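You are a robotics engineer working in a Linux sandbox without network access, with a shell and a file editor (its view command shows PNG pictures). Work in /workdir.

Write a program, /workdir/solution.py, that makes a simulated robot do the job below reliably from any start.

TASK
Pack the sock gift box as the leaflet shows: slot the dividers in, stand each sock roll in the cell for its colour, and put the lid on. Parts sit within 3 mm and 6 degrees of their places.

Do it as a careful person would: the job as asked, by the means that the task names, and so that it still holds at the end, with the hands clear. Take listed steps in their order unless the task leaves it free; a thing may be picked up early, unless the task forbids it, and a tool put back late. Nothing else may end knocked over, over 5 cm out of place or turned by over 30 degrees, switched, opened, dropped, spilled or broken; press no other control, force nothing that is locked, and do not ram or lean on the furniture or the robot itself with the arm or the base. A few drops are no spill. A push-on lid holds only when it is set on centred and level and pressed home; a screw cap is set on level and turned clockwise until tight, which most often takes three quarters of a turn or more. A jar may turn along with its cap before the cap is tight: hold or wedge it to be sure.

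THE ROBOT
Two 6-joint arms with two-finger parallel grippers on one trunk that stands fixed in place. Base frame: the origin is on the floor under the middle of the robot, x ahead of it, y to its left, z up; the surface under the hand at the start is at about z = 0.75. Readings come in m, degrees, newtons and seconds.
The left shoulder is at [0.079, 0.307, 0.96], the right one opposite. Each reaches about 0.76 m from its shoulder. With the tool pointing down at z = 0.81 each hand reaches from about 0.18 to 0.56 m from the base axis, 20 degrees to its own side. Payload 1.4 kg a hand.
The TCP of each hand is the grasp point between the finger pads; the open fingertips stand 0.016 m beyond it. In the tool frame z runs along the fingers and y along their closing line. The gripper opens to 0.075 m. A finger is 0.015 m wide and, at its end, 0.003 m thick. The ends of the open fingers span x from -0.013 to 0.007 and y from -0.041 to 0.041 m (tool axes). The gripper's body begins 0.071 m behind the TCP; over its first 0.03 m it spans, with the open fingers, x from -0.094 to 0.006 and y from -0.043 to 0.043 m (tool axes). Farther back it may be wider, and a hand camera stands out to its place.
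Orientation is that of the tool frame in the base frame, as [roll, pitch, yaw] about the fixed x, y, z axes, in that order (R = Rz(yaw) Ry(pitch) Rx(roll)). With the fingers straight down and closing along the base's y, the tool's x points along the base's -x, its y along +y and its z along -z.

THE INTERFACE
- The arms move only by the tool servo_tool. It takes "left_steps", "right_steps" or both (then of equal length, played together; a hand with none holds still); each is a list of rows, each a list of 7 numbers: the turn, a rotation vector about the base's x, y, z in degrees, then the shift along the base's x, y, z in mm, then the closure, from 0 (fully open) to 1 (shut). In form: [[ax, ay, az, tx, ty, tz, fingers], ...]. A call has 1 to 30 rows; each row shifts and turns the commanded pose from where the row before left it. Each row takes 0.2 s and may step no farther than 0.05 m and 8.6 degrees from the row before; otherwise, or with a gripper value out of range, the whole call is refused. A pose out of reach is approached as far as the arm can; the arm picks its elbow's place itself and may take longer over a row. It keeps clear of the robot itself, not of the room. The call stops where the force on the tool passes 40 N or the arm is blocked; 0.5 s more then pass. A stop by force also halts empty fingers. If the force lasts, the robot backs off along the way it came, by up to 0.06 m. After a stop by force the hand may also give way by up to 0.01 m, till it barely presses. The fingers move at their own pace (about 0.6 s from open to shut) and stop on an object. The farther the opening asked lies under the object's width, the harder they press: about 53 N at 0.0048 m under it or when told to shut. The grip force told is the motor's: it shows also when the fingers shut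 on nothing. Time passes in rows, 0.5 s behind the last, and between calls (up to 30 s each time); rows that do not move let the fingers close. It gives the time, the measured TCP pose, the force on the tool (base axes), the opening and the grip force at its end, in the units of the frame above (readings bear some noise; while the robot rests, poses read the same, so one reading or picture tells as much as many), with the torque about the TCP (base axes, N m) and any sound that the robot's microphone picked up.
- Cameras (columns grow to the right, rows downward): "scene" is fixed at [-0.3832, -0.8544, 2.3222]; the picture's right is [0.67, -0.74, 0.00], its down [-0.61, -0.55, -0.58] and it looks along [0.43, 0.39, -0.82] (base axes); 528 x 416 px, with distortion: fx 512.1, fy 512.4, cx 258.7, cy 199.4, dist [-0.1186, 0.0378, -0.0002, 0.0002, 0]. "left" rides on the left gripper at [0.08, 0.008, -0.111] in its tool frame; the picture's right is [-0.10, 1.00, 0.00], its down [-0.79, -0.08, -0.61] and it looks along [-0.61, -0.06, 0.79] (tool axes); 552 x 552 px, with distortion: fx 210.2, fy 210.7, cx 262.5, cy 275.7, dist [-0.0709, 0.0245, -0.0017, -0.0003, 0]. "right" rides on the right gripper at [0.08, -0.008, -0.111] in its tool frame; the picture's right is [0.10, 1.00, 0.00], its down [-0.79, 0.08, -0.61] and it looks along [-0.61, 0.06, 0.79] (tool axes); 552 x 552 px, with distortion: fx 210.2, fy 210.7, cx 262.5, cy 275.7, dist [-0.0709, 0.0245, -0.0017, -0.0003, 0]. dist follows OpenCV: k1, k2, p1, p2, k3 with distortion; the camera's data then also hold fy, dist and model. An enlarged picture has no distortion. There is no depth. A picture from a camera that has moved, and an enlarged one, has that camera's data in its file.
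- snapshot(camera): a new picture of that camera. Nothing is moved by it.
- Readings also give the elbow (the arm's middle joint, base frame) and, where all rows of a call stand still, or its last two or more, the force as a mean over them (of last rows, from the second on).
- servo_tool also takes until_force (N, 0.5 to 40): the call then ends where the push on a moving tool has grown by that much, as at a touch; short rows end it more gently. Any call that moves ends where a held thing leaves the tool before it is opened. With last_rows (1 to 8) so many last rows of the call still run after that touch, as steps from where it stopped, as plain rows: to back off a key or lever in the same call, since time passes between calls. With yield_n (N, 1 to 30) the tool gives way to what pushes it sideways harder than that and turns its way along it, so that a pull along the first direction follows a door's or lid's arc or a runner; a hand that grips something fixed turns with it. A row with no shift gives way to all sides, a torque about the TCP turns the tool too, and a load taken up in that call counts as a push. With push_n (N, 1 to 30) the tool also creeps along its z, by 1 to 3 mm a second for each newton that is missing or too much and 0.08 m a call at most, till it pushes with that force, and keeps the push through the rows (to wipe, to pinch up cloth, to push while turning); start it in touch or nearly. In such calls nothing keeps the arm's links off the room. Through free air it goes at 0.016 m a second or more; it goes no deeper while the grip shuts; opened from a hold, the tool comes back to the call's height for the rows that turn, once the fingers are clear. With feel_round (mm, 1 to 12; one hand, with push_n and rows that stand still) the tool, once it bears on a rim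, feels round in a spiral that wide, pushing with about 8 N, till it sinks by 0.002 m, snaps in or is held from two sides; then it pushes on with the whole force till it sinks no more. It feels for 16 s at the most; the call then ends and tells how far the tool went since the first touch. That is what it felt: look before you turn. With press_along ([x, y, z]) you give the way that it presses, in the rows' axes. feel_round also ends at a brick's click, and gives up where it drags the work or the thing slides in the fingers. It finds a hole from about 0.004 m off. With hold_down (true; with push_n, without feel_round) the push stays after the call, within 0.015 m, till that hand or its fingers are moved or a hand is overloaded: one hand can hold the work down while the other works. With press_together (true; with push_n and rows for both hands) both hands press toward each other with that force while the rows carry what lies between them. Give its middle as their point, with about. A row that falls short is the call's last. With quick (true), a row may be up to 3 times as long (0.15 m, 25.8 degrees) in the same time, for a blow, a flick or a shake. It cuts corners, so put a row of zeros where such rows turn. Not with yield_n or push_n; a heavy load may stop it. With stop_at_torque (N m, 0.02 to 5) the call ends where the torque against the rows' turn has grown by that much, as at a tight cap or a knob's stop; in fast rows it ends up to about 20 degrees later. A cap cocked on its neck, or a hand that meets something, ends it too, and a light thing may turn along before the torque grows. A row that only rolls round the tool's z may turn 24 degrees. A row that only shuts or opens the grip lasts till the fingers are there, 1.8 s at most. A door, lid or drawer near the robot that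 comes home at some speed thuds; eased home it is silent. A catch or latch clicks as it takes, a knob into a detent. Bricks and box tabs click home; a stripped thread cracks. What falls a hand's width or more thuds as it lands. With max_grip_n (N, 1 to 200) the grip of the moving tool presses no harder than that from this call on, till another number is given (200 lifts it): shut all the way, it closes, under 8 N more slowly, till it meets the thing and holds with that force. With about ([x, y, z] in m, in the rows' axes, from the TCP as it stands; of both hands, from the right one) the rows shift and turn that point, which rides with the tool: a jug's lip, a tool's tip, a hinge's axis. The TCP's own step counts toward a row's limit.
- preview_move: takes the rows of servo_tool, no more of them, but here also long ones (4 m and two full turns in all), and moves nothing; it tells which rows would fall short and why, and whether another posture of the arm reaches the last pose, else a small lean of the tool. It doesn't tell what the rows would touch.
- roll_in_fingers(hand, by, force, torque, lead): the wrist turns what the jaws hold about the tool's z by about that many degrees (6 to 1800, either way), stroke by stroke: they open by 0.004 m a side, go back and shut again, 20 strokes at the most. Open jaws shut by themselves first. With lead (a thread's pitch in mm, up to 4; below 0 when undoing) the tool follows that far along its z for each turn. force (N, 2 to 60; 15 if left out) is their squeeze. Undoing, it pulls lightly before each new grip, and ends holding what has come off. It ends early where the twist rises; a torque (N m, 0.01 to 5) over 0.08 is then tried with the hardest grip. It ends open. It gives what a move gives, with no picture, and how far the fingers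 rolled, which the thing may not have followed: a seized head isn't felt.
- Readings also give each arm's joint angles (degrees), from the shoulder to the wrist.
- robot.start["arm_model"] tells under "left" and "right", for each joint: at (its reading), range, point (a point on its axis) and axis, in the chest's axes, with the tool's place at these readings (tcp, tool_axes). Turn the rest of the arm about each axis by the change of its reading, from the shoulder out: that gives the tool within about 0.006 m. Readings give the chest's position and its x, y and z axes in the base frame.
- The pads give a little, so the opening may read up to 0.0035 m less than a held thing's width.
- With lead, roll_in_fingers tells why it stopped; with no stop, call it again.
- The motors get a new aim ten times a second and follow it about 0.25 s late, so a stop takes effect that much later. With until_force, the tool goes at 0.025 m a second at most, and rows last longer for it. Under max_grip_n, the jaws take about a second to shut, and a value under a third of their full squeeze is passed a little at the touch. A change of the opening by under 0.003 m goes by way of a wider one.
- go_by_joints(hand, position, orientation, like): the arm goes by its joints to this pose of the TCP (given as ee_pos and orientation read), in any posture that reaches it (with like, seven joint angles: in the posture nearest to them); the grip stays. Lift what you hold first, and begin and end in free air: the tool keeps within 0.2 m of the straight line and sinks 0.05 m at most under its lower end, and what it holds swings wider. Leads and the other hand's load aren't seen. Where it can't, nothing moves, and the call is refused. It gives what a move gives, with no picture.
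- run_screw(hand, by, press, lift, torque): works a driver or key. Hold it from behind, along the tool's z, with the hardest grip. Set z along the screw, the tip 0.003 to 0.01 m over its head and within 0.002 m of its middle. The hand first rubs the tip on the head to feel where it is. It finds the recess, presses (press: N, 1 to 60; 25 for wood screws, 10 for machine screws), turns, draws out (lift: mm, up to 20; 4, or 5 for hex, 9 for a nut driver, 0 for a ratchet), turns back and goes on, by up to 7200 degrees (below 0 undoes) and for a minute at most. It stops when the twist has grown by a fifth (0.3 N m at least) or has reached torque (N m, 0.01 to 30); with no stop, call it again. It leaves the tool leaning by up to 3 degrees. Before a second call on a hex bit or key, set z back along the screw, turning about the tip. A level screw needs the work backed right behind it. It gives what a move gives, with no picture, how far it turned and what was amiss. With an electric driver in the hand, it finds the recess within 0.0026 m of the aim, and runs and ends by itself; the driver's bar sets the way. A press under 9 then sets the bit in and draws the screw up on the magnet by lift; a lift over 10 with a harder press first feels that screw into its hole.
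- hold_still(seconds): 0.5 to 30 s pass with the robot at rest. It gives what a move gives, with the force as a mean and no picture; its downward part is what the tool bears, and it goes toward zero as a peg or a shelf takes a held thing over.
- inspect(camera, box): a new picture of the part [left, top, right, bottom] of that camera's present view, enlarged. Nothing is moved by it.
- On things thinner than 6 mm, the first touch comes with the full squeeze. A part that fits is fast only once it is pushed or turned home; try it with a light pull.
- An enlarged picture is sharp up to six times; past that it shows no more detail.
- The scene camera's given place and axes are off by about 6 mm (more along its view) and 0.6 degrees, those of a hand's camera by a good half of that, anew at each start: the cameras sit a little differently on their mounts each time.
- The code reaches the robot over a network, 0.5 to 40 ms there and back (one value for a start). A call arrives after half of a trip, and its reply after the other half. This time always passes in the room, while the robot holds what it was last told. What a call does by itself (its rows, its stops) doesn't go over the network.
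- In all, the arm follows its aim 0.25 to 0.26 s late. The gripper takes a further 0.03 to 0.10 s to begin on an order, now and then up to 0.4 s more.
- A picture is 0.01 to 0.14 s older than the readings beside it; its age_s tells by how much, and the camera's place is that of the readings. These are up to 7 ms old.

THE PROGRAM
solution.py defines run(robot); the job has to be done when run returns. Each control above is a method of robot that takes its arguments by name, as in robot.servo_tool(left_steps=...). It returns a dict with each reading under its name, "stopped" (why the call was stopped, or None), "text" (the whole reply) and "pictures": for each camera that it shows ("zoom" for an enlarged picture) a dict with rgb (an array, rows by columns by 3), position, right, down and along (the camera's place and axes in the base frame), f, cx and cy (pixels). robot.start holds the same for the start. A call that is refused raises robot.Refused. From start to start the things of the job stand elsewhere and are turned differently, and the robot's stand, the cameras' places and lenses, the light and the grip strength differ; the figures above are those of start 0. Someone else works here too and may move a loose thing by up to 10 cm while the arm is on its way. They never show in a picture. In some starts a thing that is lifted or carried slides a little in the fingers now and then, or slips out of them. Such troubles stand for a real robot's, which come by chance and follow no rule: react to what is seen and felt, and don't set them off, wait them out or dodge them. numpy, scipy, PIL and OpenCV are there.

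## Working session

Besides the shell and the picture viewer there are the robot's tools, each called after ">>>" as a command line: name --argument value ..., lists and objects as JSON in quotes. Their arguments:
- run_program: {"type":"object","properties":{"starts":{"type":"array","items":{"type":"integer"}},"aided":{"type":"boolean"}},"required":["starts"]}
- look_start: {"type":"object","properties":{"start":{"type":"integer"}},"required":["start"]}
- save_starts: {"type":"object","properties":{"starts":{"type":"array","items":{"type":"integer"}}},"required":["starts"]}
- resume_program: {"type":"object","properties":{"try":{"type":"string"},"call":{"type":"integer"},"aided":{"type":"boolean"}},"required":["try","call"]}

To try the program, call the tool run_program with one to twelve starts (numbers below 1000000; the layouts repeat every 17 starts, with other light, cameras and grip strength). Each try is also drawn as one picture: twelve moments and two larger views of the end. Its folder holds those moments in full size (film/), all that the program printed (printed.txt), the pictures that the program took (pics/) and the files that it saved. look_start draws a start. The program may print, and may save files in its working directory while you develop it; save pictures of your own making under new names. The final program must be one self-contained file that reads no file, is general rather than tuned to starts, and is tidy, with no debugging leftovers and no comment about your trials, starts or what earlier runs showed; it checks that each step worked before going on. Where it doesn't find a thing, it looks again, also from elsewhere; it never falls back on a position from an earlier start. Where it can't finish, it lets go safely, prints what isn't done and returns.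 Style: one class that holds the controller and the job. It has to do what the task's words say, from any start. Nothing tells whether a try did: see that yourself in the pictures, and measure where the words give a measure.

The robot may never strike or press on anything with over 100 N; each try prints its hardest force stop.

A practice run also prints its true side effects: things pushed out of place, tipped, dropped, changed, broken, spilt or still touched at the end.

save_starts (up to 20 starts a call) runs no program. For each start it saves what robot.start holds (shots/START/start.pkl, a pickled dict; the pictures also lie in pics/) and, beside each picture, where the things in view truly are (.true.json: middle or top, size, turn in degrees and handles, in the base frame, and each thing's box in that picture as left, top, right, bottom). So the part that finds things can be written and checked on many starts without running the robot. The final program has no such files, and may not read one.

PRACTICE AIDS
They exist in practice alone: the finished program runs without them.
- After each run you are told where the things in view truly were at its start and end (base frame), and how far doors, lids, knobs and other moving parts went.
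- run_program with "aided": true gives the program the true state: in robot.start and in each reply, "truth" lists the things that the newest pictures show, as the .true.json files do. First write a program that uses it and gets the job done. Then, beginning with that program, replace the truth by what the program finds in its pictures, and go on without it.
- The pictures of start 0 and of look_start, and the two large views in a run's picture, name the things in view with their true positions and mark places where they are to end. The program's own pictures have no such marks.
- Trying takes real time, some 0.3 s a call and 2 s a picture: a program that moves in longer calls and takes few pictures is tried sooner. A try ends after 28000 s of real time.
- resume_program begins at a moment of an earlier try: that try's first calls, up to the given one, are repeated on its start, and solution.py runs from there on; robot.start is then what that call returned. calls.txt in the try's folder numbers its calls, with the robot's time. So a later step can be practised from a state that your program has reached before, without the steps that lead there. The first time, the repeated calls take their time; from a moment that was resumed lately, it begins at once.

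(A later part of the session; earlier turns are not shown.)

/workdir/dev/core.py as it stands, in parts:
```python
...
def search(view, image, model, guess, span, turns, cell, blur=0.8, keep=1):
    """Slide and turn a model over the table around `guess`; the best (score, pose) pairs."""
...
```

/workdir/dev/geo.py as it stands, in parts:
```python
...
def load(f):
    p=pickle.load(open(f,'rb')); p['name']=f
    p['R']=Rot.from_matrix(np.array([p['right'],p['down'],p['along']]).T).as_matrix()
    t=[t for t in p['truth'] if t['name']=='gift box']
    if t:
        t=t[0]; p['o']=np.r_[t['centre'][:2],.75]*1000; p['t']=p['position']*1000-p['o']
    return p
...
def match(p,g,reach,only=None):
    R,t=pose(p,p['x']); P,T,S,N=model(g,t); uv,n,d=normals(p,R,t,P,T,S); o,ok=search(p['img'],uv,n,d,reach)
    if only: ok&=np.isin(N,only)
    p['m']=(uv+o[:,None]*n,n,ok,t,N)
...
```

```bash
cd /workdir/dev; rm -f a.png; python3 tools.py 017_start36 4 0.8 137 140 153 176; for r in ../runs/013* ../runs/017*; do grep -h " held \[" $r/log.txt | awk -v r=$(basename $r) '{print r, $0}'; done > /tmp/held.txt; python3 - <<'E'
import re,numpy as np
np.set_printoptions(precision=1,suppress=True,linewidth=200)
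D=[];R=[]
for l in open('/tmp/held.txt'):
    m=re.match(r'(\S+) #(\d+) held \[(.*?)\] (\S+) ?(\S*)',l); v=np.array(m[3].split(),float)
    if not m[5]: continue
    (D if float(m[5])<5 else R).append((m[1],int(m[2]),v,float(m[4]),float(m[5])))
print(len(D),len(R))
for d in D:
    if np.abs(d[2]).max()>1.6: print('div',*d)
print(np.array([d[2] for d in D]).std(0))
for d in R:
    if np.abs(d[2]).max()>3.5 or d[3]<.6: print('roll',*d)
E
```

```text
229 1208
div 013_start19 164 [-1.7  0.   0.   0.   0.  -0. ] 1.0 0.42
div 013_start23 41 [ 2.2  0.3  0.  -0.   0.  -0.3] 1.0 0.17
div 013_start25 95 [-1.7 -0.1 -0.   0.  -0.  -0. ] 1.0 0.35
div 013_start25 221 [-2. -0.  0.  0.  0. -0.] 1.0 0.42
div 013_start30 44 [ 2.2  0.1  0.  -0.   0.   0. ] 1.0 0.31
div 013_start30 134 [ 2.2 -0.  -1.9  0.  -3.2  0. ] 0.88 0.41
div 017_start34 91 [-1.7 -0.  -0.   0.  -0.   0.1] 1.0 0.53
div 017_start34 94 [-2.2  0.   0.4 -0.   1.9 -0. ] 0.94 0.45
div 017_start36 140 [ 3.  -0.  -2.6  0.  -3.4  0. ] 0.83 0.45
div 017_start37 221 [ 1.7  0.  -0.5 -0.  -0.6 -0. ] 0.92 0.3
div 017_start37 242 [ 1.7  0.  -0.2 -0.  -0.9 -0. ] 0.83 0.3
div 017_start37 260 [ 1.7  0.  -0.4 -0.  -0.8 -0. ] 0.92 0.31
div 017_start39 175 [ 1.7 -0.1  0.   0.   0.   0.1] 1.0 0.36
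div 017_start40 38 [ 1.7  0.1  0.  -0.   0.  -0.2] 1.0 0.18
div 017_start40 85 [-2.  -0.  -0.9  0.   2.1 -0. ] 1.0 0.46
div 017_start40 109 [-2.  -0.  -0.9  0.   1.8  0. ] 1.0 0.59
div 017_start42 41 [-3.   0.  -0.2 -0.   0.9 -0. ] 1.0 0.52
div 017_start42 53 [ 2.2  0.  -0.6 -0.  -0.2 -0. ] 1.0 0.6
div 017_start42 102 [-1.7  0.  -0.  -0.   0.9 -0. ] 1.0 0.58
div 017_start45 87 [-1.7  0.  -0.  -0.  -0.   0.2] 1.0 0.56
div 017_start45 174 [ 2.  -0.1  0.   0.   0.  -0. ] 1.0 0.31
div 017_start46 39 [-1.7  0.   0.  -0.   0.  -0. ] 1.0 0.54
div 017_start46 87 [-1.5  0.  -0.7 -0.   1.8 -0. ] 0.94 0.34
[0.9 0.1 0.4 0.  0.6 0.1]
roll 013_start19 346 [-8.8  0.2  3.7  0.   0.8 -0. ] 1.0 40.5
roll 013_start23 282 [-6.3  0.6  2.9  0.5  0.4 -0. ] 1.0 40.3
roll 013_start25 290 [-10.4   0.4   8.2  -0.    2.3  -0. ] 1.0 40.3
roll 017_start34 790 [-0.5  0.3  4.1  0.2 -0.1 -0. ] 1.0 40.5
roll 017_start34 1333 [-1.1  0.2 -0.1  0.1  2.  -0. ] 0.2 40.4
roll 017_start34 1336 [ 1.1  0.1 -4.7 -0.2 -5.1 -0. ] 0.5 40.4
roll 017_start34 1826 [-0.4  0.3  4.   0.2 -0.2 -0. ] 0.98 40.4
roll 017_start34 2009 [-0.5  0.1 -1.9 -0.  -9.1  0. ] 0.23 40.4
roll 017_start34 2012 [-0.1  0.3 -7.2 -0.3 -5.  -0. ] 0.55 40.4
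roll 017_start34 2228 [ 2.   0.1 -2.9 -0.4 -8.7 -0. ] 0.25 40.4
roll 017_start34 2231 [ 0.6  0.1 -6.7 -0.5 -3.7 -0. ] 0.48 40.4
roll 017_start34 3189 [-1.6  0.1  3.8  0.  -0.5 -0. ] 0.98 40.4
roll 017_start35 578 [-6.7  0.4  5.6  0.5  0.8 -0. ] 0.98 40.6
roll 017_start35 824 [-1.  -0.2  4.1 -0.3  0.5  0. ] 1.0 40.6
roll 017_start35 935 [-1.2  0.1  4.   0.1  0.3 -0. ] 0.88 40.3
roll 017_start35 1115 [-3.8  0.1  5.2  0.2 -0.1  0. ] 0.75 40.6
roll 017_start35 1796 [-2.5 -0.2 -1.7  0.4 -4.2 -0. ] 0.18 40.3
roll 017_start35 1799 [ 1.   0.1 -7.7 -0.  -3.8 -0. ] 0.45 40.3
roll 017_start35 1854 [-1.7  0.   1.7  0.  -0.2 -0. ] 0.58 40.3
roll 017_start35 1907 [-1.2 -0.2  4.  -0.2  0.3  0. ] 0.6 40.3
roll 017_start35 1910 [-1.3 -0.1  4.5 -0.1 -0.2 -0. ] 0.98 40.3
roll 017_start35 2195 [-1.5 -0.3  1.2 -0.2  2.   0. ] 0.58 40.3
roll 017_start35 2395 [-0.1 -0.3  1.1 -0.2  1.5  0. ] 0.57 40.6
roll 017_start35 2447 [-0.9  0.1  4.  -0.  -1.3 -0. ] 0.53 40.3
roll 017_start35 2562 [-0.3 -0.3  1.  -0.4  0.4  0. ] 0.55 40.3
roll 017_start35 2738 [-0.9  0.3  2.6  0.3 -0.7  0. ] 0.57 40.3
roll 017_start35 2881 [-1.6  0.1  0.6  0.1 -0.2  0. ] 0.58 40.3
roll 017_start35 2944 [-0.5  0.3  0.9 -0.3 -6.9 -0. ] 0.2 40.6
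roll 017_start35 2947 [ 0.6  0.1 -7.4 -0.  -4.3  0. ] 0.48 40.6
roll 017_start40 417 [-0.8 -0.4 -1.   0.2  3.3 -0. ] 0.08 40.5
roll 017_start40 420 [ 0.3 -0.3 -4.6  0.4 -0.2  0. ] 0.17 40.1
roll 017_start40 2158 [-0.4  0.   3.8  0.1  0.4 -0. ] 0.98 40.3
roll 017_start40 3212 [ -0.7   0.3   3.3  -0.4 -13.1   0. ] 0.28 40.5
roll 017_start40 3215 [-0.4 -0.4 -3.9  0.5 -5.7 -0. ] 0.38 40.3
roll 017_start40 3273 [-0.  -0.3  0.2 -0.  -7.6 -0. ] 0.17 40.3
roll 017_start40 3276 [-0.3 -0.3 -2.8  0.5 -5.9  0. ] 0.37 40.3
roll 017_start40 3395 [-0.4 -0.5  1.2  0.1 -7.1  0. ] 0.18 40.3
roll 017_start40 3398 [-0.9 -0.1  5.3 -0.1  0.   0. ] 0.98 40.3
roll 017_start42 549 [ 0.8 -0.  -5.9  0.  -3.7  0. ] 0.3 40.7
roll 017_start42 552 [-0.7 -0.2 -1.8  0.2 -6.7  0. ] 0.33 40.7
roll 017_start42 564 [ 0.4  0.4 -4.5  0.2 -5.2 -0. ] 0.37 40.7
roll 017_start42 1179 [-6.3 -0.   3.6  0.1  0.2 -0. ] 0.75 40.3
roll 017_start42 2781 [-0.6  0.4 -0.4 -0.1 -7.8  0. ] 0.27 40.7
roll 017_start43 2815 [ 0.   0.3  4.1  0.2 -0.4  0. ] 0.97 40.7
roll 017_start43 3095 [-0.1  0.4  4.1  0.3 -0.  -0. ] 0.98 40.7
roll 017_start47 277 [-0.1 -0.1 -7.2  0.1 -2.9 -0. ] 0.2 40.3
roll 017_start47 280 [ 1.5  0.1 -7.7  0.4 -5.5 -0. ] 0.27 40.3
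roll 017_start47 777 [-4.  -0.1 -9.4  0.1  0.5  0. ] 0.98 40.0
roll 017_start47 809 [-0.   0.   3.7  0.1 -0.8  0. ] 0.97 40.3
roll 017_start47 1040 [ 0.1 -0.1  3.8 -0.1 -0.3  0. ] 1.0 40.3
roll 017_start47 1149 [-1.2  0.   4.3  0.  -0.  -0. ] 0.98 40.3
roll 017_start47 1200 [-0.1  0.   4.5  0.  -0.3 -0. ] 0.98 40.3
roll 017_start47 1370 [-0.8 -0.2  3.7 -0.2 -0.   0. ] 0.98 40.3
roll 017_start47 1479 [-0.   0.2  4.6  0.3 -0.6  0. ] 1.0 40.3
roll 017_start47 2085 [-0.9  0.1  4.1  0.1 -0.2 -0. ] 0.98 40.3
roll 017_start48 1626 [-0.2  0.2  4.   0.1  0.2 -0. ] 1.0 40.3
roll 017_start48 2054 [-0.4  0.2  3.8 -0.   0.1 -0. ] 1.0 40.3
roll 017_start48 2106 [-0.2  0.4  3.7  0.3  0.4 -0. ] 1.0 40.3
roll 017_start48 2219 [-1.2  0.2 -0.1 -0.2 -8.3  0. ] 0.32 40.3
roll 017_start48 2222 [-2.  -0.  -6.3 -0.  -0.5 -0. ] 0.5 40.3
```

View /workdir/dev/a.png

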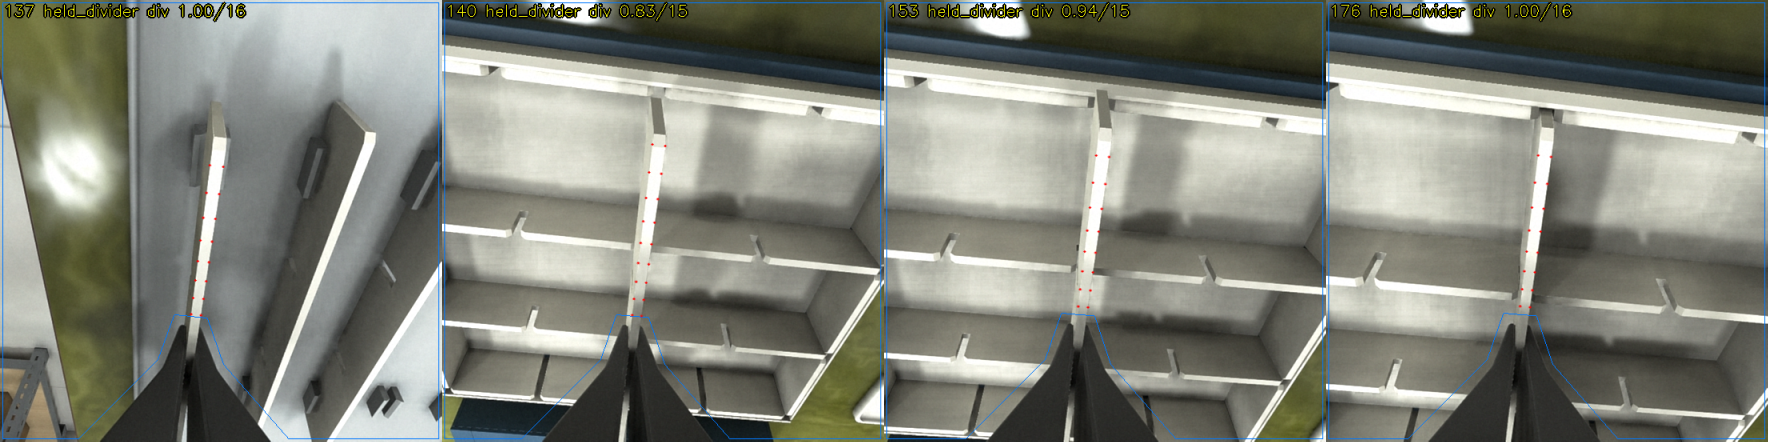

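```bash
cd /workdir/dev; for s in 37 40 42; do echo == $s; ./lg 017_start$s 0 420 | grep -v "hover\|>> seat\|>> check\|>> take\|dividers" | awk '/find_lid/{exit} {print}' | cut -c1-90 | tr '\n' '|' | sed 's/>> slot_divider/\n/g'; echo; done
```

```text
== 37
#0 >> find_box |#3 >> calibrate right |#4 >> calibrate_mount right |#12 >> calibrate left |#14 >> calibrate_mount left |#23 
 209.0 1 25.5 |#25 plan 7.3 20.1 -90.14 90.0 |#38 held [-0.2 -0.2 -0. 0. -0. 0.1] 1.0 0.33 |#38 >> insert_divider right 209.0 . . |#42 held [0.7 0. -0.2 -0. -0.9 -0.] 1.0 0.34 |#54 caught 37.76 |#66 eased 30.93 2.52 |#66 home 2.52 |#72 seated [0.6 -0. 0.1 -0. 0.1 -0.] 0.96 81 |#72 
 209.0 1 -25.5 |#72 plan 18.01 10.0 -90.18 90.0 |#86 held [-0.5 -0.1 -0. 0. -0. 0.1] 1.0 0.5 |#86 >> insert_divider right 209.0 . . |#89 held [1. 0. -0.5 -0. -0.7 -0.] 1.0 0.43 |#108 caught 35.84 |#112 eased 25.03 23.53 |#113 held [1. 0. -0.5 -0. -0.8 -0.] 1.0 0.44 |#119 held [1.2 0. -0.5 -0. -1.1 -0.] 1.0 0.46 |#129 caught 35.08 |#138 eased 25.04 3.15 |#138 home 3.15 |#144 seated [0.6 0.1 -0.1 -0. 0. 0.] 0.99 83 |#144 
 158.0 0 0.0 |#144 plan 9.37 10.0 89.64 -0.0 |#155 held [0.2 -0.2 -0. 0. -0. 0.2] 1.0 0.31 |#155 >> insert_divider right 158.0 . . |#158 held [0. 0. -0.3 -0. -0.3 -0.] 1.0 0.42 |#176 home 1.15 |#182 seated [-0.6 -0.1 0.6 0. 0.1 -0.1] 1.0 58 |#182 
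 158.0 0 51.0 |#182 plan 12.27 20.0 -90.3 -0.0 |#197 held [-1.2 -0.2 -0. 0. -0. 0.3] 1.0 0.29 |#197 >> insert_divider right 158.0 . . |#200 held [1.5 0. -0.4 -0. -0.6 -0.] 0.92 0.31 |#212 caught 37.89 |#215 held [1.2 0. -0.5 -0. -0.4 -0.] 0.83 0.31 |#221 held [1.7 0. -0.5 -0. -0.6 -0.] 0.92 0.3 |#233 caught 37.8 |#236 held [1.5 0. -0.4 -0. -0.5 -0.] 0.83 0.28 |#242 held [1.7 0. -0.2 -0. -0.9 -0.] 0.83 0.3 |#251 caught 37.96 |#254 held [1.5 0. -0.3 -0. -0.6 -0.] 0.83 0.31 |#260 held [1.7 0. -0.4 -0. -0.8 -0.] 0.92 0.31 |#271 caught 38.33 |#284 eased 30.58 3.05 |#284 home 3.05 |#290 seated [0.1 0.1 0.1 -0. 0.2 0.1] 1.0 58 |#290 
 158.0 0 -51.0 |#290 plan 18.13 10.0 -90.28 -0.0 |#302 held [1. -0.2 -0. 0. -0. 0.3] 1.0 0.39 |#302 >> insert_divider right 158.0 . . |#305 held [0.2 0. -0.3 -0. 0.1 -0.] 1.0 0.41 |#313 caught 35.12 |#323 eased 26.73 1.53 |#323 home 1.53 |#329 seated [-0.6 -0.1 0.4 0. 0.1 -0.1] 1.0 58 |
== 40
#0 >> find_box |#3 >> calibrate right |#4 >> calibrate_mount right |#12 >> calibrate left |#15 >> calibrate_mount left |#24 
 209.0 1 25.5 |#26 plan 6.99 30.06 -90.48 90.0 |#38 held [1.7 0.1 0. -0. 0. -0.2] 1.0 0.18 |#38 >> insert_divider right 209.0 . . |#41 held [-1.2 -0. -1. 0. 1. 0.] 0.92 0.21 |#50 caught 33.43 |#60 eased 21.52 -0.49 |#60 home -0.49 |#66 seated [0.2 0.1 0.3 -0. 0. 0.] 0.96 81 |#66 
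 209.0 1 -25.5 |#66 plan 10.57 10.0 -90.53 90.0 |#82 held [0.7 0. 0. -0. 0. 0.1] 1.0 0.55 |#82 >> insert_divider right 209.0 . . |#85 held [-2. -0. -0.9 0. 2.1 -0.] 1.0 0.46 |#99 caught 33.57 |#106 eased 23.33 9.29 |#106 caught 9.29 |#109 held [-2. -0. -0.9 0. 1.8 0.] 1.0 0.59 |#115 held [-1.2 -0. -0.9 0. 1.4 -0.] 1.0 0.49 |#124 caught 32.99 |#132 eased 23.32 7.56 |#132 caught 7.56 |#135 held [-0.5 -0. -1.2 0. 0.3 0.] 1.0 0.65 |#141 held [-1.2 -0. -1.1 0. 1.2 -0.] 1.0 0.51 |#160 caught 7.22 |#163 held [-0.7 -0. -1.1 0. 0.8 0.] 1.0 0.63 |#169 held [-1. -0. -1.3 0. 1. -0.] 1.0 0.53 |#194 caught 36.21 |#197 held [-1.2 -0. -1.2 0. 1.2 0.] 1.0 0.51 |#203 held [-1. -0. -1.3 0. 0.9 -0.] 1.0 0.54 |#219 caught 6.04 |#222 held [0. -0. -1.2 0. -0.2 0.] 1.0 0.67 |#228 held [0. -0. -1. 0. -0.3 0.] 1.0 0.55 |#236 caught 34.64 |#245 eased 27.48 5.57 |#245 home 5.57 |#251 seated [-0.2 -0.1 -0.5 0. 0. -0.1] 0.87 66 |#251 
 158.0 0 0.0 |#251 plan 31.77 10.0 -90.54 -0.0 |#264 held [-0.2 0. 0. -0. 0. 0.1] 1.0 0.43 |#264 >> insert_divider right 158.0 . . |#267 held [-0.2 -0. 0.1 0. 0.1 0.] 1.0 0.43 |#286 home -2.23 |#292 seated [-0.8 -0. 0.5 -0. 0.1 0.1] 1.0 58 |#292 
 158.0 0 51.0 |#292 plan 24.59 10.0 -90.54 -0.0 |#306 held [-1.2 -0. 0. 0. 0. 0.1] 1.0 0.42 |#306 >> insert_divider right 158.0 . . |#309 held [0. -0. -0.4 0. 0.2 0.] 0.94 0.43 |#322 caught 15.41 |#327 eased 10.62 0.47 |#327 home 0.47 |#333 seated [-0.6 -0.1 0.5 0. -0.2 -0.1] 1.0 58 |#333 
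 158.0 0 -51.0 |#333 plan 24.01 10.0 -90.55 -0.0 |#347 held [-0.7 -0.1 0. 0. 0. 0.1] 1.0 0.41 |#347 >> insert_divider right 158.0 . . |#350 held [0. -0. -0.4 0. 0.2 0.] 1.0 0.44 |#374 home -0.3 |#380 seated [-0.6 0.1 -0.7 -0. 0.1 0.1] 0.95 55 |
== 42
#0 >> find_box |#3 >> calibrate right |#4 >> calibrate_mount right |#12 >> calibrate left |#15 >> calibrate_mount left |#24 
 209.0 1 25.5 |#26 plan 27.69 10.0 -89.91 90.0 |#38 held [-0.2 -0.1 -0. 0. 0. -0.2] 1.0 0.46 |#38 >> insert_divider right 209.0 . . |#41 held [-3. 0. -0.2 -0. 0.9 -0.] 1.0 0.52 |#50 caught 34.17 |#53 held [2.2 0. -0.6 -0. -0.2 -0.] 1.0 0.6 |#59 held [0.2 0. -0.2 -0. 0.1 -0.] 1.0 0.55 |#76 home 1.36 |#82 seated [0.7 0.2 -0.6 -0. 0.3 -0.] 0.92 72 |#82 
 209.0 1 -25.5 |#82 plan 12.65 10.0 -89.79 90.0 |#99 held [-0. 0. 0. -0. 0. 0.1] 1.0 0.53 |#99 >> insert_divider right 209.0 . . |#102 held [-1.7 0. -0. -0. 0.9 -0.] 1.0 0.58 |#119 home 0.22 |#125 seated [0.4 -0.1 -0.5 0. 0. -0.] 0.93 63 |#125 
 158.0 0 0.0 |#125 plan 42.33 10.0 -90.11 -0.0 |#142 held [-0.2 -0.1 -0. 0. -0. 0.1] 1.0 0.44 |#142 >> insert_divider right 158.0 . . |#145 held [-0.2 0. -0.4 -0. 0.5 -0.] 0.94 0.45 |#162 home 1.52 |#168 seated [0.7 -0. 0.2 0. 0.1 0.] 1.0 54 |#168 
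 158.0 0 51.0 |#168 plan 37.04 10.0 -90.18 -0.0 |#184 held [-1. -0.1 -0. 0. -0. 0.1] 1.0 0.44 |#184 >> insert_divider right 158.0 . . |#187 held [-0.5 0. -0.5 -0. 0.6 -0.] 0.94 0.45 |#208 home 1.83 |#214 seated [-0.7 0. 0.1 0. -0.1 -0.] 1.0 54 |#214 
 158.0 0 -51.0 |#214 plan 37.53 10.0 -90.01 -0.0 |#227 held [-1.5 -0.1 -0. 0. -0. 0.1] 1.0 0.42 |#227 >> insert_divider right 158.0 . . |#230 held [-0.5 0. -0.2 -0. 0.6 -0.] 0.94 0.45 |#247 caught 35.52 |#259 eased 30.01 1.03 |#259 home 1.03 |#265 seated [0.9 0.2 -0.5 -0. 0.1 -0.] 1.0 58 |
```

```bash
cd /workdir/dev; ./lg 017_start40 66 165 -v | grep -v " box " | cut -c1-120 | sed 's/ op .*//; s/ t[0-9.]* r / /' | tr '\n' '|' | cut -c1-9000
```

```text
#66 seated [0.2 0.1 0.3 -0. 0. 0.] 0.96 81 |#66 >> slot_divider 209.0 1 -25.5 |#66 plan 10.57 10.0 -90.53 90.0 |#66 >> take_divider right . | #67 n30 d [109.9 -279.8 -15.9] at [539.1 -448.3 828.6] F [0.1,0.0,-0.2]| #68 n1 d [0. 0. 0.] at [539.1 -448.3 828.6] F [1.0,0.4,0.5]|#69 hover (209.0 [0.7 -0. 0. 0. -0. -0.3] 1.9) | #70 n3 d [0.3 -1. -12.] at [539.2 -448.7 816.5] F [-4.8,2.3,-0.7]|#71 hover (209.0 [-1.4 -0.6 0. 0. 0. 0.] 1.75) | #72 n3 d [-0.2 0.4 -12.] at [540.2 -449.4 805.5] F [-1.0,0.5,0.3]| #73 n3 d [-1. 1. -12.] at [539.3 -448.5 793.9] F [3.2,-1.6,-0.4]| #74 n2 d [-0.3 0.2 -7.1] at [538. -449.8 786.4] F [3.6,-1.0,-0.5]| #75 n2 d [0.8 1.3 0.4] at [538.9 -447.7 784.1] F [0.8,-0.6,0.8]| #76 n2 d [0.1 -0.4 2.7] at [538.1 -447.7 783.2] F [1.0,0.3,-0.3]| #77 n2 d [0.7 -0.4 3.6] at [537.5 -447.9 785.] F [0.9,-0.3,-0.1]| #78 n2 d [1.2 -0.2 1.8] at [539.1 -448. 787.6] F [1.4,-1.6,-0.9]| #79 n1 d [0. 0. 0.] at [538.9 -447.7 786.8] F [1.1,-0.8,0.2]| #80 n5 d [0. 0. 0.] at [540. -448.2 790.] F [0.9,-0.9,-1.2]| #80 TRUE long [540,-465,775] y-90 t0 | #81 n4 d [0. 0. 23.9] at [538.6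 -447.9 808.2] F [0.6,-0.2,-1.7]| #81 TRUE long [539,-465,793] y-90 t0 |#82 held [0.7 0. 0. -0. 0. 0.1] 1.0 0.55 |#82 >> insert_divider right 209.0 . . | #83 n28 d [-76.3 279.7 26.7] at [462.9 -169.3 841.7] F [1.0,-0.1,0.5]| #83 TRUE long [463,-153,824] y89 t3 |#85 held [-2. -0. -0.9 0. 2.1 -0.] 1.0 0.46 |#85 guide [2.1 -0.1 -13. 0.2 -0.4 0.9] | #86 n2 d [1.7 -0.1 -8.] at [465.1 -168.9 836.8] F [0.1,0.2,0.0]| #86 TRUE long [465,-152,819] y90 t3 |#87 guide [-0.1 -0.7 -8.3 -0.1 0.5 0.2] | #88 n2 d [-0.1 -0.5 -8.] at [464.9 -169.5 829.] F [-0.7,-0.9,0.2]| #88 TRUE long [464,-152,812] y90 t3; long [516,-150,772] y90 t0 |#89 guide [0.3 -0.6 -0.9 -0. -0.1 -0.5] | #90 n2 d [0.3 -0.5 -0.9] at [465.9 -169.3 828.9] F [-2.7,-0.3,0.7]| #90 TRUE long [465,-152,811] y90 t3 |#91 guide [-0.4 -0.9 -0.6 -0.1 0.1 -0.5] | #92 n2 d [-0.3 -0.7 -0.6] at [466. -169.6 827.8] F [0.6,0.1,0.9]| #92 TRUE long [465,-151,810] y90 t3 |#93 guide [-0.5 -0.9 0.6 -0.1 0.2 -0.4] | #94 n2 d [-0.4 -0.7 0.] at [465.2 -170.4 825.9] F [-1.3,-0.4,0.3]| #94 TRUE long [465,-152,808] y90 t3 |#95 guide [0.3 -0.6 2.6 0. -0.2 -0.2] | #96 n2 d [0.2 -0.5 -3.5] at [466. -170.7 824.9] F [-0.7,0.2,1.7]| #96 TRUE long [465,-152,807] y90 t3 | #97 n2 d [-0.5 -0.3 -3.5] at [465.3 -170.8 821.4] F [0.7,0.3,0.5]| #97 TRUE long [465,-152,804] y90 t3 | #98 n2 d [0.1 -0.2 -3.5] at [465.6 -170.7 820.9] F [0.1,1.0,2.0]| #98 TRUE long [465,-152,803] y90 t3 | #99 n2 d [-0.2 -0.3 -3.5] at [465.7 -171.2 820.1] F [-1.1,0.9,3.9]|#99 caught 33.57 | #100 n17 d [0. 0. 0.] at [464.8 -171.2 809.8] F [0.0,1.0,-0.2]| #101 n2 d [0.5 0.1 -3.5] at [464.7 -171.2 809.2] F [0.5,0.0,0.1]| #102 n2 d [0.6 0.1 -3.5] at [464.8 -171.1 806.4] F [0.4,0.3,1.0]| #103 n2 d [0.5 0. -3.5] at [465.3 -171.3 803.3] F [-0.2,-0.3,1.1]| #103 TRUE long [464,-153,786] y90 t3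; long [516,-152,772] y90 t0 | #104 n2 d [0.1 0.2 -3.5] at [465.6 -171.3 799.6] F [0.5,0.4,-0.5]| #104 TRUE long [465,-153,782] y90 t3 | #105 n2 d [-0.1 0.2 -3.5] at [465.3 -171. 798.] F [-0.5,0.5,2.1]| #105 TRUE long [465,-153,781] y90 t3 | #106 n2 d [0.1 -0. -3.5] at [465.4 -170.8 795.8] F [-2.1,-0.3,1.0]| #106 TRUE long [465,-153,779] y90 t3 |#106 eased 23.33 9.29 |#106 caught 9.29 | #107 n17 d [0. 0. 0.] at [466.7 -169.8 794.1] F [0.6,0.6,2.7]| #108 n17 d [0. 0. 0.] at [468.5 -168.9 793.7] F [1.6,-1.1,2.1]|#109 held [-2. -0. -0.9 0. 1.8 0.] 1.0 0.59 | #110 n10 d [-1.8 0.4 40.2] at [464.3 -170.9 826.7] F [0.6,0.1,0.0]| #110 TRUE long [464,-153,809] y90 t3; long [516,-153,772] y90 t0 | #111 n17 d [0. 0. 0.] at [464.4 -171.3 829.7] F [1.0,0.1,-0.1]| #111 TRUE long [464,-154,812] y90 t3; long [515,-153,772] y90 t0 | #112 n4 d [0. 0. 23.2] at [463.1 -172.6 850.] F [-0.4,-0.7,-2.1]| #112 TRUE long [462,-154,832] y90 t3 | #113 n5 d [-0.5 2.3 -11.] at [465. -170.2 846.2] F [0.6,-0.9,0.4]| #113 TRUE long [465,-153,829] y90 t3 |#115 held [-1.2 -0. -0.9 0. 1.4 -0.] 1.0 0.49 |#115 guide [-0.8 -2.2 -17.8 0.1 0. 0.1] | #116 n2 d [-0.6 -1.7 -8.] at [464. -171.5 838.6] F [0.6,-0.4,0.8]| #116 TRUE long [464,-154,821] y90 t3 |#117 guide [0.7 -0.8 -10.2 -0. 0.1 0.1] | #118 n2 d [0.5 -0.7 -8.] at [464.3 -171.7 830.4] F [-0.3,0.7,-0.2]| #118 TRUE long [464,-154,813] y90 t3 |#119 guide [0.6 -0.8 -2.2 -0. 0. 0.1] | #120 n2 d [0.5 -0.6 -3.5] at [465. -172.1 828.7] F [-0.6,0.0,0.9]| #120 TRUE long [464,-153,811] y90 t3 | #121 n2 d [-0.1 -0.3 -3.5] at [464.6 -172. 822.7] F [0.2,0.6,0.1]| #121 TRUE long [464,-154,805] y90 t3 | #122 n2 d [0.2 -0.4 -3.5] at [465.8 -171.9 820.4] F [0.3,1.1,0.2]| #122 TRUE long [465,-153,803] y90 t3 | #123 n2 d [-0.7 -0.5 -3.5] at [465.9 -172.1 820.] F [-1.0,0.7,1.0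]| #124 n2 d [-0.8 -0.3 -3.5] at [465.5 -172.3 819.2] F [-1.3,0.6,3.1]| #124 TRUE long [465,-153,802] y90 t3 |#124 caught 32.99 | #125 n17 d [0. 0. 0.] at [464.3 -173.1 809.5] F [0.5,0.8,-0.6]| #126 n2 d [0.5 0.5 -3.5] at [463.9 -173.1 806.9] F [0.3,-0.5,-0.2]| #127 n2 d [0.8 0.5 -3.5] at [464. -173.1 804.9] F [-1.0,0.0,-0.5]| #127 TRUE long [463,-155,787] y90 t3 | #128 n2 d [0.7 0.5 -3.5] at [464.1 -172.6 801.9] F [-0.1,0.2,-0.1]| #128 TRUE long [464,-155,784] y90 t3; long [515,-154,772] y90 t0 | #129 n2 d [0.6 0.1 -3.5] at [464.7 -171.9 797.8] F [1.5,0.8,0.4]| #129 TRUE long [464,-154,780] y90 t3 | #130 n2 d [0.2 -0.4 -3.5] at [465. -172.4 794.8] F [-0.5,-0.8,2.3]| #131 n2 d [-0.1 -0.1 -3.5] at [465. -172.4 794.5] F [-0.4,-1.0,1.9]| #132 n2 d [-0.1 -0.1 -3.5] at [464.9 -172. 793.8] F [0.1,-0.1,4.1]| #132 TRUE long [516,-154,772] y90 t0 |#132 eased 23.32 7.56 |#132 caught 7.56 | #133 n17 d [0. 0. 0.] at [465.6 -171.3 792.7] F [-0.9,-0.3,2.8]| #133 TRUE long [465,-153,776] y90 t2 | #134 n17 d [0. 0. 0.] at [466.9 -169.5 791.8] F [1.7,0.1,3.5]|#135 held [-0.5 -0. -1.2 0. 0.3 0.] 1.0 0.65 | #136 n11 d [-1.7 -0.4 45.5] at [462.5 -172. 825.1] F [-1.6,-0.1,-0.8]| #137 n17 d [0. 0. 0.] at [464.7 -172.9 828.8] F [0.6,-0.3,-0.2]| #137 TRUE long [464,-155,811] y90 t3 | #138 n4 d [0. 0. 22.6] at [462.9 -173.4 847.7] F [0.0,-0.1,-0.1]| #138 TRUE long [462,-155,830] y90 t3 | #139 n5 d [-0.2 2.2 -10.2] at [464.4 -171.8 844.4] F [0.6,0.4,0.7]| #139 TRUE long [464,-155,827] y90 t2 |#141 held [-1.2 -0. -1.1 0. 1.2 -0.] 1.0 0.51 |#141 guide [-1.4 1.4 -15.8 -0.2 0.2 0.] | #142 n2 d [-1.1 1.2 -8.] at [463. -170.1 837.2] F [-0.1,0.5,0.5]| #142 TRUE long [463,-153,820] y90 t3 |#143 guide [-0.2 -0.2 -8.8 0. 0. -0.1] | #144 n2 d [-0.2 -0.2 -8.] at [464.1 -169.6 829.9] F [0.3,-0.9,0.3]|#145 guide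 [-1.2 -1.6 -1.5 0. 0. -0.1] | #146 n2 d [-0.9 -1.3 -1.5] at [464.1 -170. 829.5] F [0.4,1.1,1.4]|#147 guide [-1.1 -1.6 -1.2 -0. 0.1 -0.1] | #148 n2 d [-0.9 -1.3 -1.2] at [462. -171.9 826.5] F [-1.2,1.0,-0.4]| #148 TRUE long [462,-153,809] y90 t3 |#149 guide [0.9 -0.1 2. -0.1 0. 0.] | #150 n2 d [0.7 -0.1 -3.5] at [462.2 -172.2 823.4] F [-0.1,-0.5,1.8]| #150 TRUE long [461,-153,806] y90 t3; long [513,-153,772] y90 t0 | #151 n2 d [0.6 0.2 -3.5] at [462.8 -171.9 819.6] F [-0.1,0.3,0.2]| #151 TRUE long [462,-153,802] y90 t3 | #152 n2 d [0.1 -0.1 -3.5] at [462.6 -171.5 816.4] F [0.6,-0.1,-0.5]| #152 TRUE long [462,-153,799] y90 t3 | #153 n2 d [0.2 -0.4 -3.5] at [462.3 -172.2 811.2] F [0.1,-0.1,0.6]| #153 TRUE long [462,-154,794] y90 t3 | #154 n2 d [0.5 0.2 -3.5] at [461.8 -172.1 808.2] F [-1.6,0.0,0.0]| #154 TRUE long [462,-154,791] y90 t3 | #155 n2 d [0.9 0.1 -3.5] at [462.2 -172.6 804.1] F [-1.8,-0.5,-0.5]| #156 n2 d [0.6 0.5 -3.5] at [462.4 -172.3 800.4] F [-0.9,-0.3,-0.4]| #156 TRUE long [462,-154,783] y90 t3 | #157 n2 d [0.4 0.3 -3.5] at [462.6 -172.2 797.] F [0.1,-0.2,0.4]| #157 TRUE long [462,-154,779] y90 t3 | #158 n2 d [0.2 0.2 -3.5] at [462.6 -171.8 794.1] F [-4.6,-2.0,3.2]| #159 n2 d [0.2 -0.1 -3.5] at [462.8 -171.7 793.9] F [-0.4,-1.3,2.0]| #160 n2 d [0.1 -0.2 -3.5] at [463. -171.5 793.7] F [-1.8,-0.8,2.5]| #160 TRUE long [463,-153,777] y90 t3 |#160 caught 7.22 | #161 n17 d [0. 0. 0.] at [464.5 -170.4 791.8] F [-0.4,0.3,2.0]| #162 n17 d [0. 0. 0.] at [466.1 -168.6 790.5] F [-0.8,-0.7,1.7]|#163 held [-0.7 -0. -1.1 0. 0.8 0.] 1.0 0.63 | #164 n11 d [-3.1 -2.6 45.] at [461.4 -174.2 825.8] F [-0.3,-0.1,-1.2]| #165 n17 d [0. 0. 0.] at [462.8 -174.4 829.6] F [1.0,0.5,0.0]| #165 TRUE long [462,-156,812] y90 t2 |
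```

```bash
cd /workdir/dev; rm -f a.png; cat > t.py <<'E'
from tools import *
import re
# true tilt of held divider right after grasp and after the carry, for all aided runs
for D in sorted(glob.glob('/workdir/runs/013*')+glob.glob('/workdir/runs/017*')):
    r=os.path.basename(D); L=open(D+'/log.txt').read(); out=[]
    for blk in L.split('>> insert_divider')[1:]:
        blk=blk.split('>> seat_')[0]
        g=re.split(r' caught | home ',blk)[0]; n=int(re.findall(r'#(\d+) guide',g)[-1]) if 'guide' in g else None
        if n is None: continue
        n=max(k for k in map(lambda f:int(f[-8:-4]),glob.glob(D+'/v*.pkl')) if k<=n)
        T=pickle.load(open(f'{D}/v{n:04d}.pkl','rb'))['truth']; t=[x for x in T if 'divider' in x['name'] and x['centre'][2]>.795]
        h=re.search(r'held \[(.*?)\]',blk)[1].split()
        out.append(f"{blk.split()[1][0]}:t{t[0]['tilt'] if t else '?'}/p{h[4]}/c{blk.count('caught')}")
    print(r,*out)
E
python3 t.py; python3 tools.py 017_start40 4 0.8 82 85 109 141
```

```text
013_start18
013_start19 2:t1/p-0.2/c2 2:t1/p0.2/c1 1:t1/p0.7/c0 1:t0/p0.5/c0 1:t0/p0.4/c1
013_start21 2:t1/p0.1/c0 2:t1/p0.8/c0 1:t1/p0.8/c0 1:t1/p0.6/c0 1:t1/p0.8/c0
013_start23 2:t0/p-0.1/c1 2:t1/p0.4/c1 1:t0/p-0.6/c0 1:t1/p-0.2/c0 1:t0/p0.1/c0
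013_start24 2:t1/p0.1/c1 2:t1/p0.3/c0 1:t0/p0.4/c1 1:t1/p-0.3/c1 1:t1/p-0.5/c1
013_start25 2:t1/p0.3/c0 2:t1/p0.2/c1 1:t1/p0.3/c0 1:t1/p0.3/c0 1:t1/p0.6/c1
013_start27
013_start30 2:t1/p0.3/c0 2:t1/p-0.3/c0 1:t3/p-3.2/c0 1:t1/p-0.1/c0 1:t1/p-0./c0
013_start32 2:t1/p0.4/c1 2:t1/p0.5/c1 1:t1/p0.7/c0 1:t1/p0./c0 1:t1/p0.5/c0
013_start33 2:t1/p-0.1/c1 2:t1/p-0.1/c1 1:t1/p-0.1/c1 1:t1/p-0.3/c1 1:t1/p0.1/c1
017_start34 2:t1/p0.5/c0 2:t1/p1.9/c1 1:t1/p0.6/c0 1:t1/p-0.7/c0 1:t1/p-0.2/c0
017_start35 2:t1/p0.3/c0 2:t1/p-0.2/c0 1:t1/p0.4/c0 1:t1/p0.2/c0 1:t1/p0.5/c0
017_start36 2:t0/p-0.7/c0 2:t1/p1.5/c1 1:t4/p-3.4/c2
017_start37 2:t1/p-0.9/c1 2:t1/p-0.7/c2 1:t1/p-0.3/c0 1:t1/p-0.6/c4 1:t1/p0.1/c1
017_start39 2:t1/p-0.3/c2 2:t1/p-0.4/c1 1:t0/p1.3/c0 1:t0/p0.4/c0 1:t1/p0.2/c0
017_start40 2:t1/p1./c1 2:t3/p2.1/c8 1:t0/p0.1/c0 1:t0/p0.2/c1 1:t0/p0.2/c0
017_start42 2:t2/p0.9/c1 2:t1/p0.9/c0 1:t1/p0.5/c0 1:t1/p0.6/c0 1:t1/p0.6/c1
017_start43 2:t1/p0.2/c0 2:t1/p-0.2/c0 1:t2/p0.3/c0 1:t1/p0.6/c2 1:t1/p0.3/c0
017_start45 2:t1/p-0.8/c0 2:t1/p0.5/c0 1:t1/p1./c1 1:t0/p-0.6/c0 1:t1/p0.5/c1
017_start46 2:t0/p0.7/c0 2:t2/p1.8/c1 1:t1/p0.1/c0 1:t1/p0.5/c0 1:t0/p0.4/c0
017_start47 2:t0/p0.3/c1 2:t0/p0.4/c1 1:t0/p0.5/c0 1:t1/p0./c0 1:t1/p0.6/c0
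017_start48 2:t1/p0.3/c1 2:t1/p0.5/c1 1:t1/p0.4/c0 1:t1/p0.6/c1 1:t1/p0.3/c1
```

View /workdir/dev/a.png

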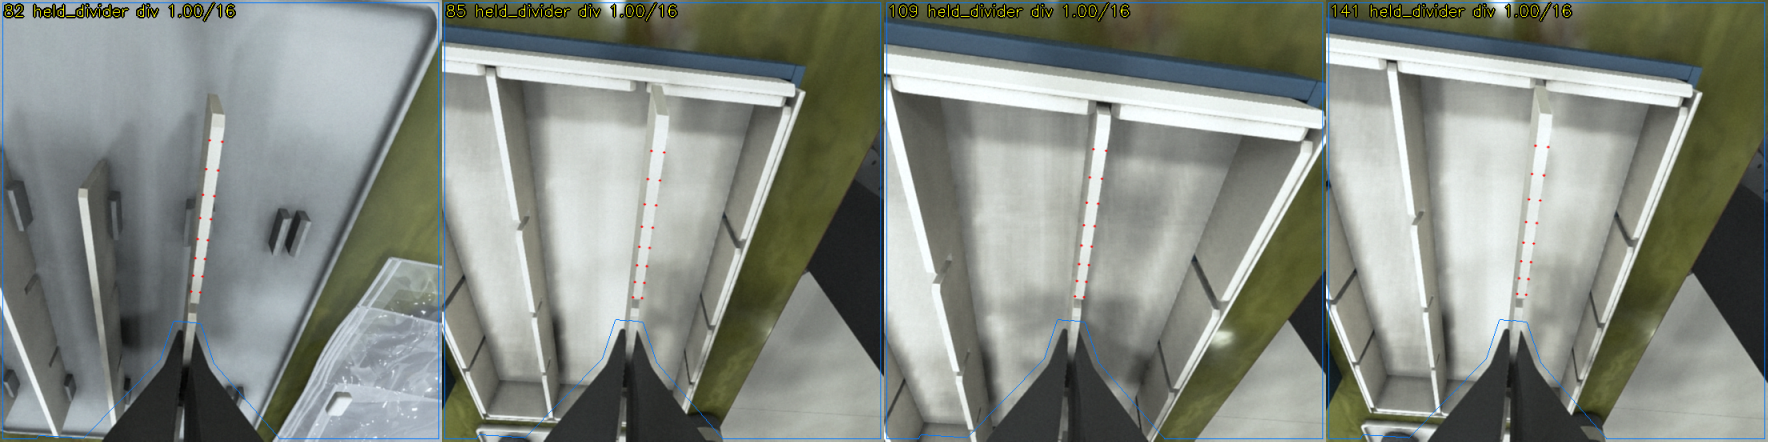

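```bash
cd /workdir/dev; cat > t.py <<'E'
from tools import *
import re
for D in sorted(glob.glob('/workdir/runs/013*')+glob.glob('/workdir/runs/017*')):
    r=os.path.basename(D); L=open(D+'/log.txt').read(); out=[]; n=0
    for blk in L.split('>> carry_roll')[1:]:
        H=re.findall(r'#(\d+) held \[(.*?)\] (\S+) (\S+)',blk.split('>> close_box')[0])
        if len(H)>1 and float(H[0][2])>.8:
            v=np.array(H[1][1].split(),float); n+=1
            if np.abs(v).max()>1.2 or float(H[1][2])<.8: out.append(f"#{H[1][0]} {v[[0,2,4]].round(1)} {H[1][2]}")
    print(r,n,*out[:8])
E
python3 t.py; grep -n ">> close_box" ../runs/017_start37/log.txt; ./lg 017_start37 | awk '/close_box/{p=1} p' | cut -c1-120 | head -60
```

```text
013_start18 0
013_start19 14
013_start21 25
013_start23 12
013_start24 20
013_start25 1
013_start27 0
013_start30 11
013_start32 18
013_start33 18
017_start34 57
017_start35 27
017_start36 0
017_start37 19
017_start39 12
017_start40 55 #1787 [-0.1 -1.3 -0.2] 0.98
017_start42 54
017_start43 59
017_start45 17
017_start46 24
017_start47 59
017_start48 57
1987:#1060 >> close_box
#1060 >> close_box 
#1061 >> stand_by 
#1063 plan 3.7 55.0 
#1063 >> take_lid right . 
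#1065 hover [0.2 4.7 0.2 0.1 -0.2 0.1] 
#1069 hover [-0.9 0.1 -0.1 0. 0.2 0.1] 
#1073 >> stand_by 
#1075 plan 3.7 55.0 
#1075 >> take_lid right . 
#1077 hover [0.7 -0.2 0.2 -0. -0.1 -0.1] 
#1080 hover [0.4 -1.7 -0.5 -0.1 0.1 -0.1] 
#1084 >> stand_by 
#1086 plan 3.7 55.0 
#1086 >> take_lid right . 
#1088 hover [0.1 0.9 0.8 0.1 -0.1 0.1] 
#1092 hover [-0.4 -0.5 -0.1 0. 0.1 0.] 
#1095 >> stand_by 
#1097 plan 3.7 55.0 
#1097 >> take_lid right . 
#1099 hover [0.1 0.4 -0.2 -0. -0.1 -0.1] 
#1103 hover [-0.2 0.3 -0.3 0. 0.1 0.1] 
#1107 >> stand_by 
#1109 plan 3.7 55.0 
#1109 >> take_lid right . 
#1111 hover [-0.4 1.2 0.4 -0. -0.1 0.] 
#1114 hover [0.5 -1.6 -0.5 0. 0.1 -0.] 
#1118 >> stand_by 
#1120 plan 3.7 55.0 
#1120 >> take_lid right . 
#1122 hover [0.4 -0. 0.3 -0. -0.1 -0.1] 
#1125 hover [-0.7 0.7 -0.4 0. 0.2 0.2] 
END 1130 calls 1163.1 s; real 2098 
```

```bash
cd /workdir/dev; ./lg 017_start37 1060 1097 -v | cut -c1-130; rm -f a.png; python3 tools.py 017_start37 3 0.8 1063 1065 1069; ls ../runs/017_start37 | grep -v "^[vs][0-9]"; ls ../runs/017_start37/film
```

```text
#1060 judged grey [0.1 -0.1 -1. -0.1 0.4 0.] 
#1060 >> close_box 
 #1061 t1082.3 r n22 d [-241.2 -471.6 50.7] at [251.9 -509.6 949.8] F [1.4,-1.0,-0.5] op 48.8 g 0.0 
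#1061 >> stand_by 
 #1062 t1085.8 l n15 d [182.9 -362.7 -0.3] at [424.6 146.2 949.] F [-1.8,-0.3,-1.2] op 0.0 g 38.2 
#1063 box [-2.9 1.6 -1.9 0.2 0.3 -0.] 0.92 120 [0.2 0.3 0.3 0.1 0.1 0.1] 
#1063 plan 3.7 55.0 
#1063 >> take_lid right . 
 #1064 t1093.0 r n29 d [437.7 458.5 -77.] at [687.4 -52.7 873.7] F [1.4,-0.7,-0.4] op 74.9 g 0.1 
#1065 hover [0.2 4.7 0.2 0.1 -0.2 0.1] 
 #1066 t1094.3 r n3 d [0.5 3.5 -12.] at [687.9 -51. 860.6] F [-2.0,-1.3,0.2] op 74.9 g 0.0 
 #1067 t1095.2 r n2 d [0.1 2.2 -5.6] at [689.8 -47.6 859.6] F [0.0,1.4,-0.2] op 74.9 g 0.0 
 #1068 t1096.1 r n2 d [-1.5 -0.5 -4.5] at [688.6 -48.3 854.7] F [0.3,-0.1,0.8] op 74.9 g 0.1 
#1069 hover [-0.9 0.1 -0.1 0. 0.2 0.1] 
 #1070 t1097.3 r n3 d [-1.1 0.1 -12.] at [686.9 -48.3 844.1] F [-0.1,-0.4,1.3] op 74.9 g 0.0 
 #1071 t1098.5 r n3 d [0.3 0.1 -12.] at [686.2 -47.7 829.7] F [-5.4,-1.1,-0.2] op 74.9 g 0.1 
 #1072 t1099.6 r n3 d [0.9 -0.4 -12.] at [688.5 -46.6 822.] F [3.5,1.9,-0.8] op 74.9 g 0.0 
 #1073 t1100.7 r n3 d [-1. -1.3 -12.] at [687.3 -46.2 819.7] F [2.1,-0.5,6.5] op 74.9 g 0.0 
#1073 >> stand_by 
 #1074 t1102.2 l n5 d [-1.2 0.5 -0.7] at [425.3 146.2 949.5] F [-1.2,-0.4,0.1] op 0.0 g 38.7 
#1075 box [-0.8 1.2 -0.5 0.2 0.2 0.] 0.96 114 [0.2 0.3 0.4 0.1 0.1 0.1] 
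#1075 plan 3.7 55.0 
#1075 >> take_lid right . 
 #1076 t1104.8 r n9 d [1.2 0.9 70.2] at [687.6 -46. 875.5] F [1.7,-0.5,-0.1] op 74.9 g 0.1 
#1077 hover [0.7 -0.2 0.2 -0. -0.1 -0.1] 
 #1078 t1106.0 r n3 d [0.1 -1.9 -12.] at [687.6 -47.5 867.8] F [1.3,-0.4,1.7] op 74.9 g 0.1 
 #1079 t1107.1 r n3 d [0.2 -0.7 -12.] at [688.1 -47.6 853.7] F [-2.3,-1.3,0.6] op 74.9 g 0.0 
#1080 hover [0.4 -1.7 -0.5 -0.1 0.1 -0.1] 
 #1081 t1108.4 r n3 d [0.2 -1.9 -12.] at [688.3 -49.6 842.1] F [0.1,0.0,-0.2] op 74.9 g 0.0 
 #1082 t1109.5 r n3 d [0.1 -0.3 -12.] at [687.7 -49.7 828.6] F [0.0,-0.1,1.3] op 74.9 g 0.1 
 #1083 t1110.6 r n3 d [0.5 -0.2 -12.] at [688.1 -50.3 820.3] F [-2.5,-1.3,-0.2] op 74.9 g 0.1 
 #1084 t1111.5 r n2 d [0.2 0.3 -10.6] at [689.9 -49.9 820.7] F [-0.7,-0.3,6.6] op 74.9 g 0.2 
 #1084 TRUE red [542,-116,780] y-133 t2 
#1084 >> stand_by 
 #1085 t1113.0 l n5 d [-0.3 0.4 -0.2] at [426.6 145.3 949.6] F [2.2,-0.3,1.0] op 0.0 g 38.7 
#1086 box [0.2 0.5 -1.4 0.7 -0.1 0.2] 0.95 113 [0.2 0.3 0.4 0.1 0.2 0.1] 
#1086 plan 3.7 55.0 
#1086 >> take_lid right . 
 #1087 t1115.6 r n9 d [-0.3 3.1 70.4] at [686.3 -49.9 862.2] F [0.2,-0.2,0.3] op 74.9 g 0.1 
 #1087 TRUE red [542,-116,780] y-133 t0 
#1088 hover [0.1 0.9 0.8 0.1 -0.1 0.1] 
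 #1089 t1116.6 r n2 d [1.6 0.7 -6.7] at [690.5 -49.1 865.2] F [1.0,0.0,0.2] op 74.9 g 0.1 
 #1090 t1117.5 r n2 d [-1.8 0.2 -9.7] at [689.8 -47.9 860.8] F [1.1,0.6,0.1] op 74.9 g 0.0 
 #1091 t1118.4 r n2 d [-1.2 -0.8 -5.4] at [687.9 -49.6 853.1] F [3.0,0.9,-0.4] op 74.9 g 0.1 
#1092 hover [-0.4 -0.5 -0.1 0. 0.1 0.] 
 #1093 t1119.7 r n3 d [0.1 0.1 -12.] at [689.2 -48.4 844.5] F [1.0,-0.2,0.2] op 74.9 g 0.1 
 #1094 t1120.8 r n3 d [-1. -0.8 -12.] at [687.7 -49.5 831.4] F [0.0,-0.3,0.9] op 74.9 g 0.0 
 #1095 t1121.9 r n3 d [0.3 0. -12.] at [686.3 -49.2 818.9] F [-2.8,-1.2,3.2] op 74.9 g 0.0 
 #1095 TRUE short [489,10,772] y1 t0; green [439,-16,780] y-20 t0 
#1095 >> stand_by 
 #1096 t1123.4 l n5 d [-0. -0. -0.2] at [428.2 145.1 949.3] F [0.2,1.4,-0.6] op 0.0 g 38.0 
 #1096 TRUE short [491,-93,772] y1 t0; grey [490,-17,780] y87 t0 
#1097 box [-0.8 -0.3 0.2 0.1 0.1 -0.1] 0.94 114 [0.2 0.3 0.4 0.2 0.1 0.1] 
#1097 plan 3.7 55.0 
#1097 >> take_lid right . 
calls.txt
film
film.png
log.txt
pics
printed.txt
solution.py
start.pkl
00_0s.png
01_37s.png
02_89s.png
03_138s.png
04_192s.png
05_271s.png
06_419s.png
07_577s.png
08_711s.png
09_831s.png
10_1023s.png
11_1163s.png
```

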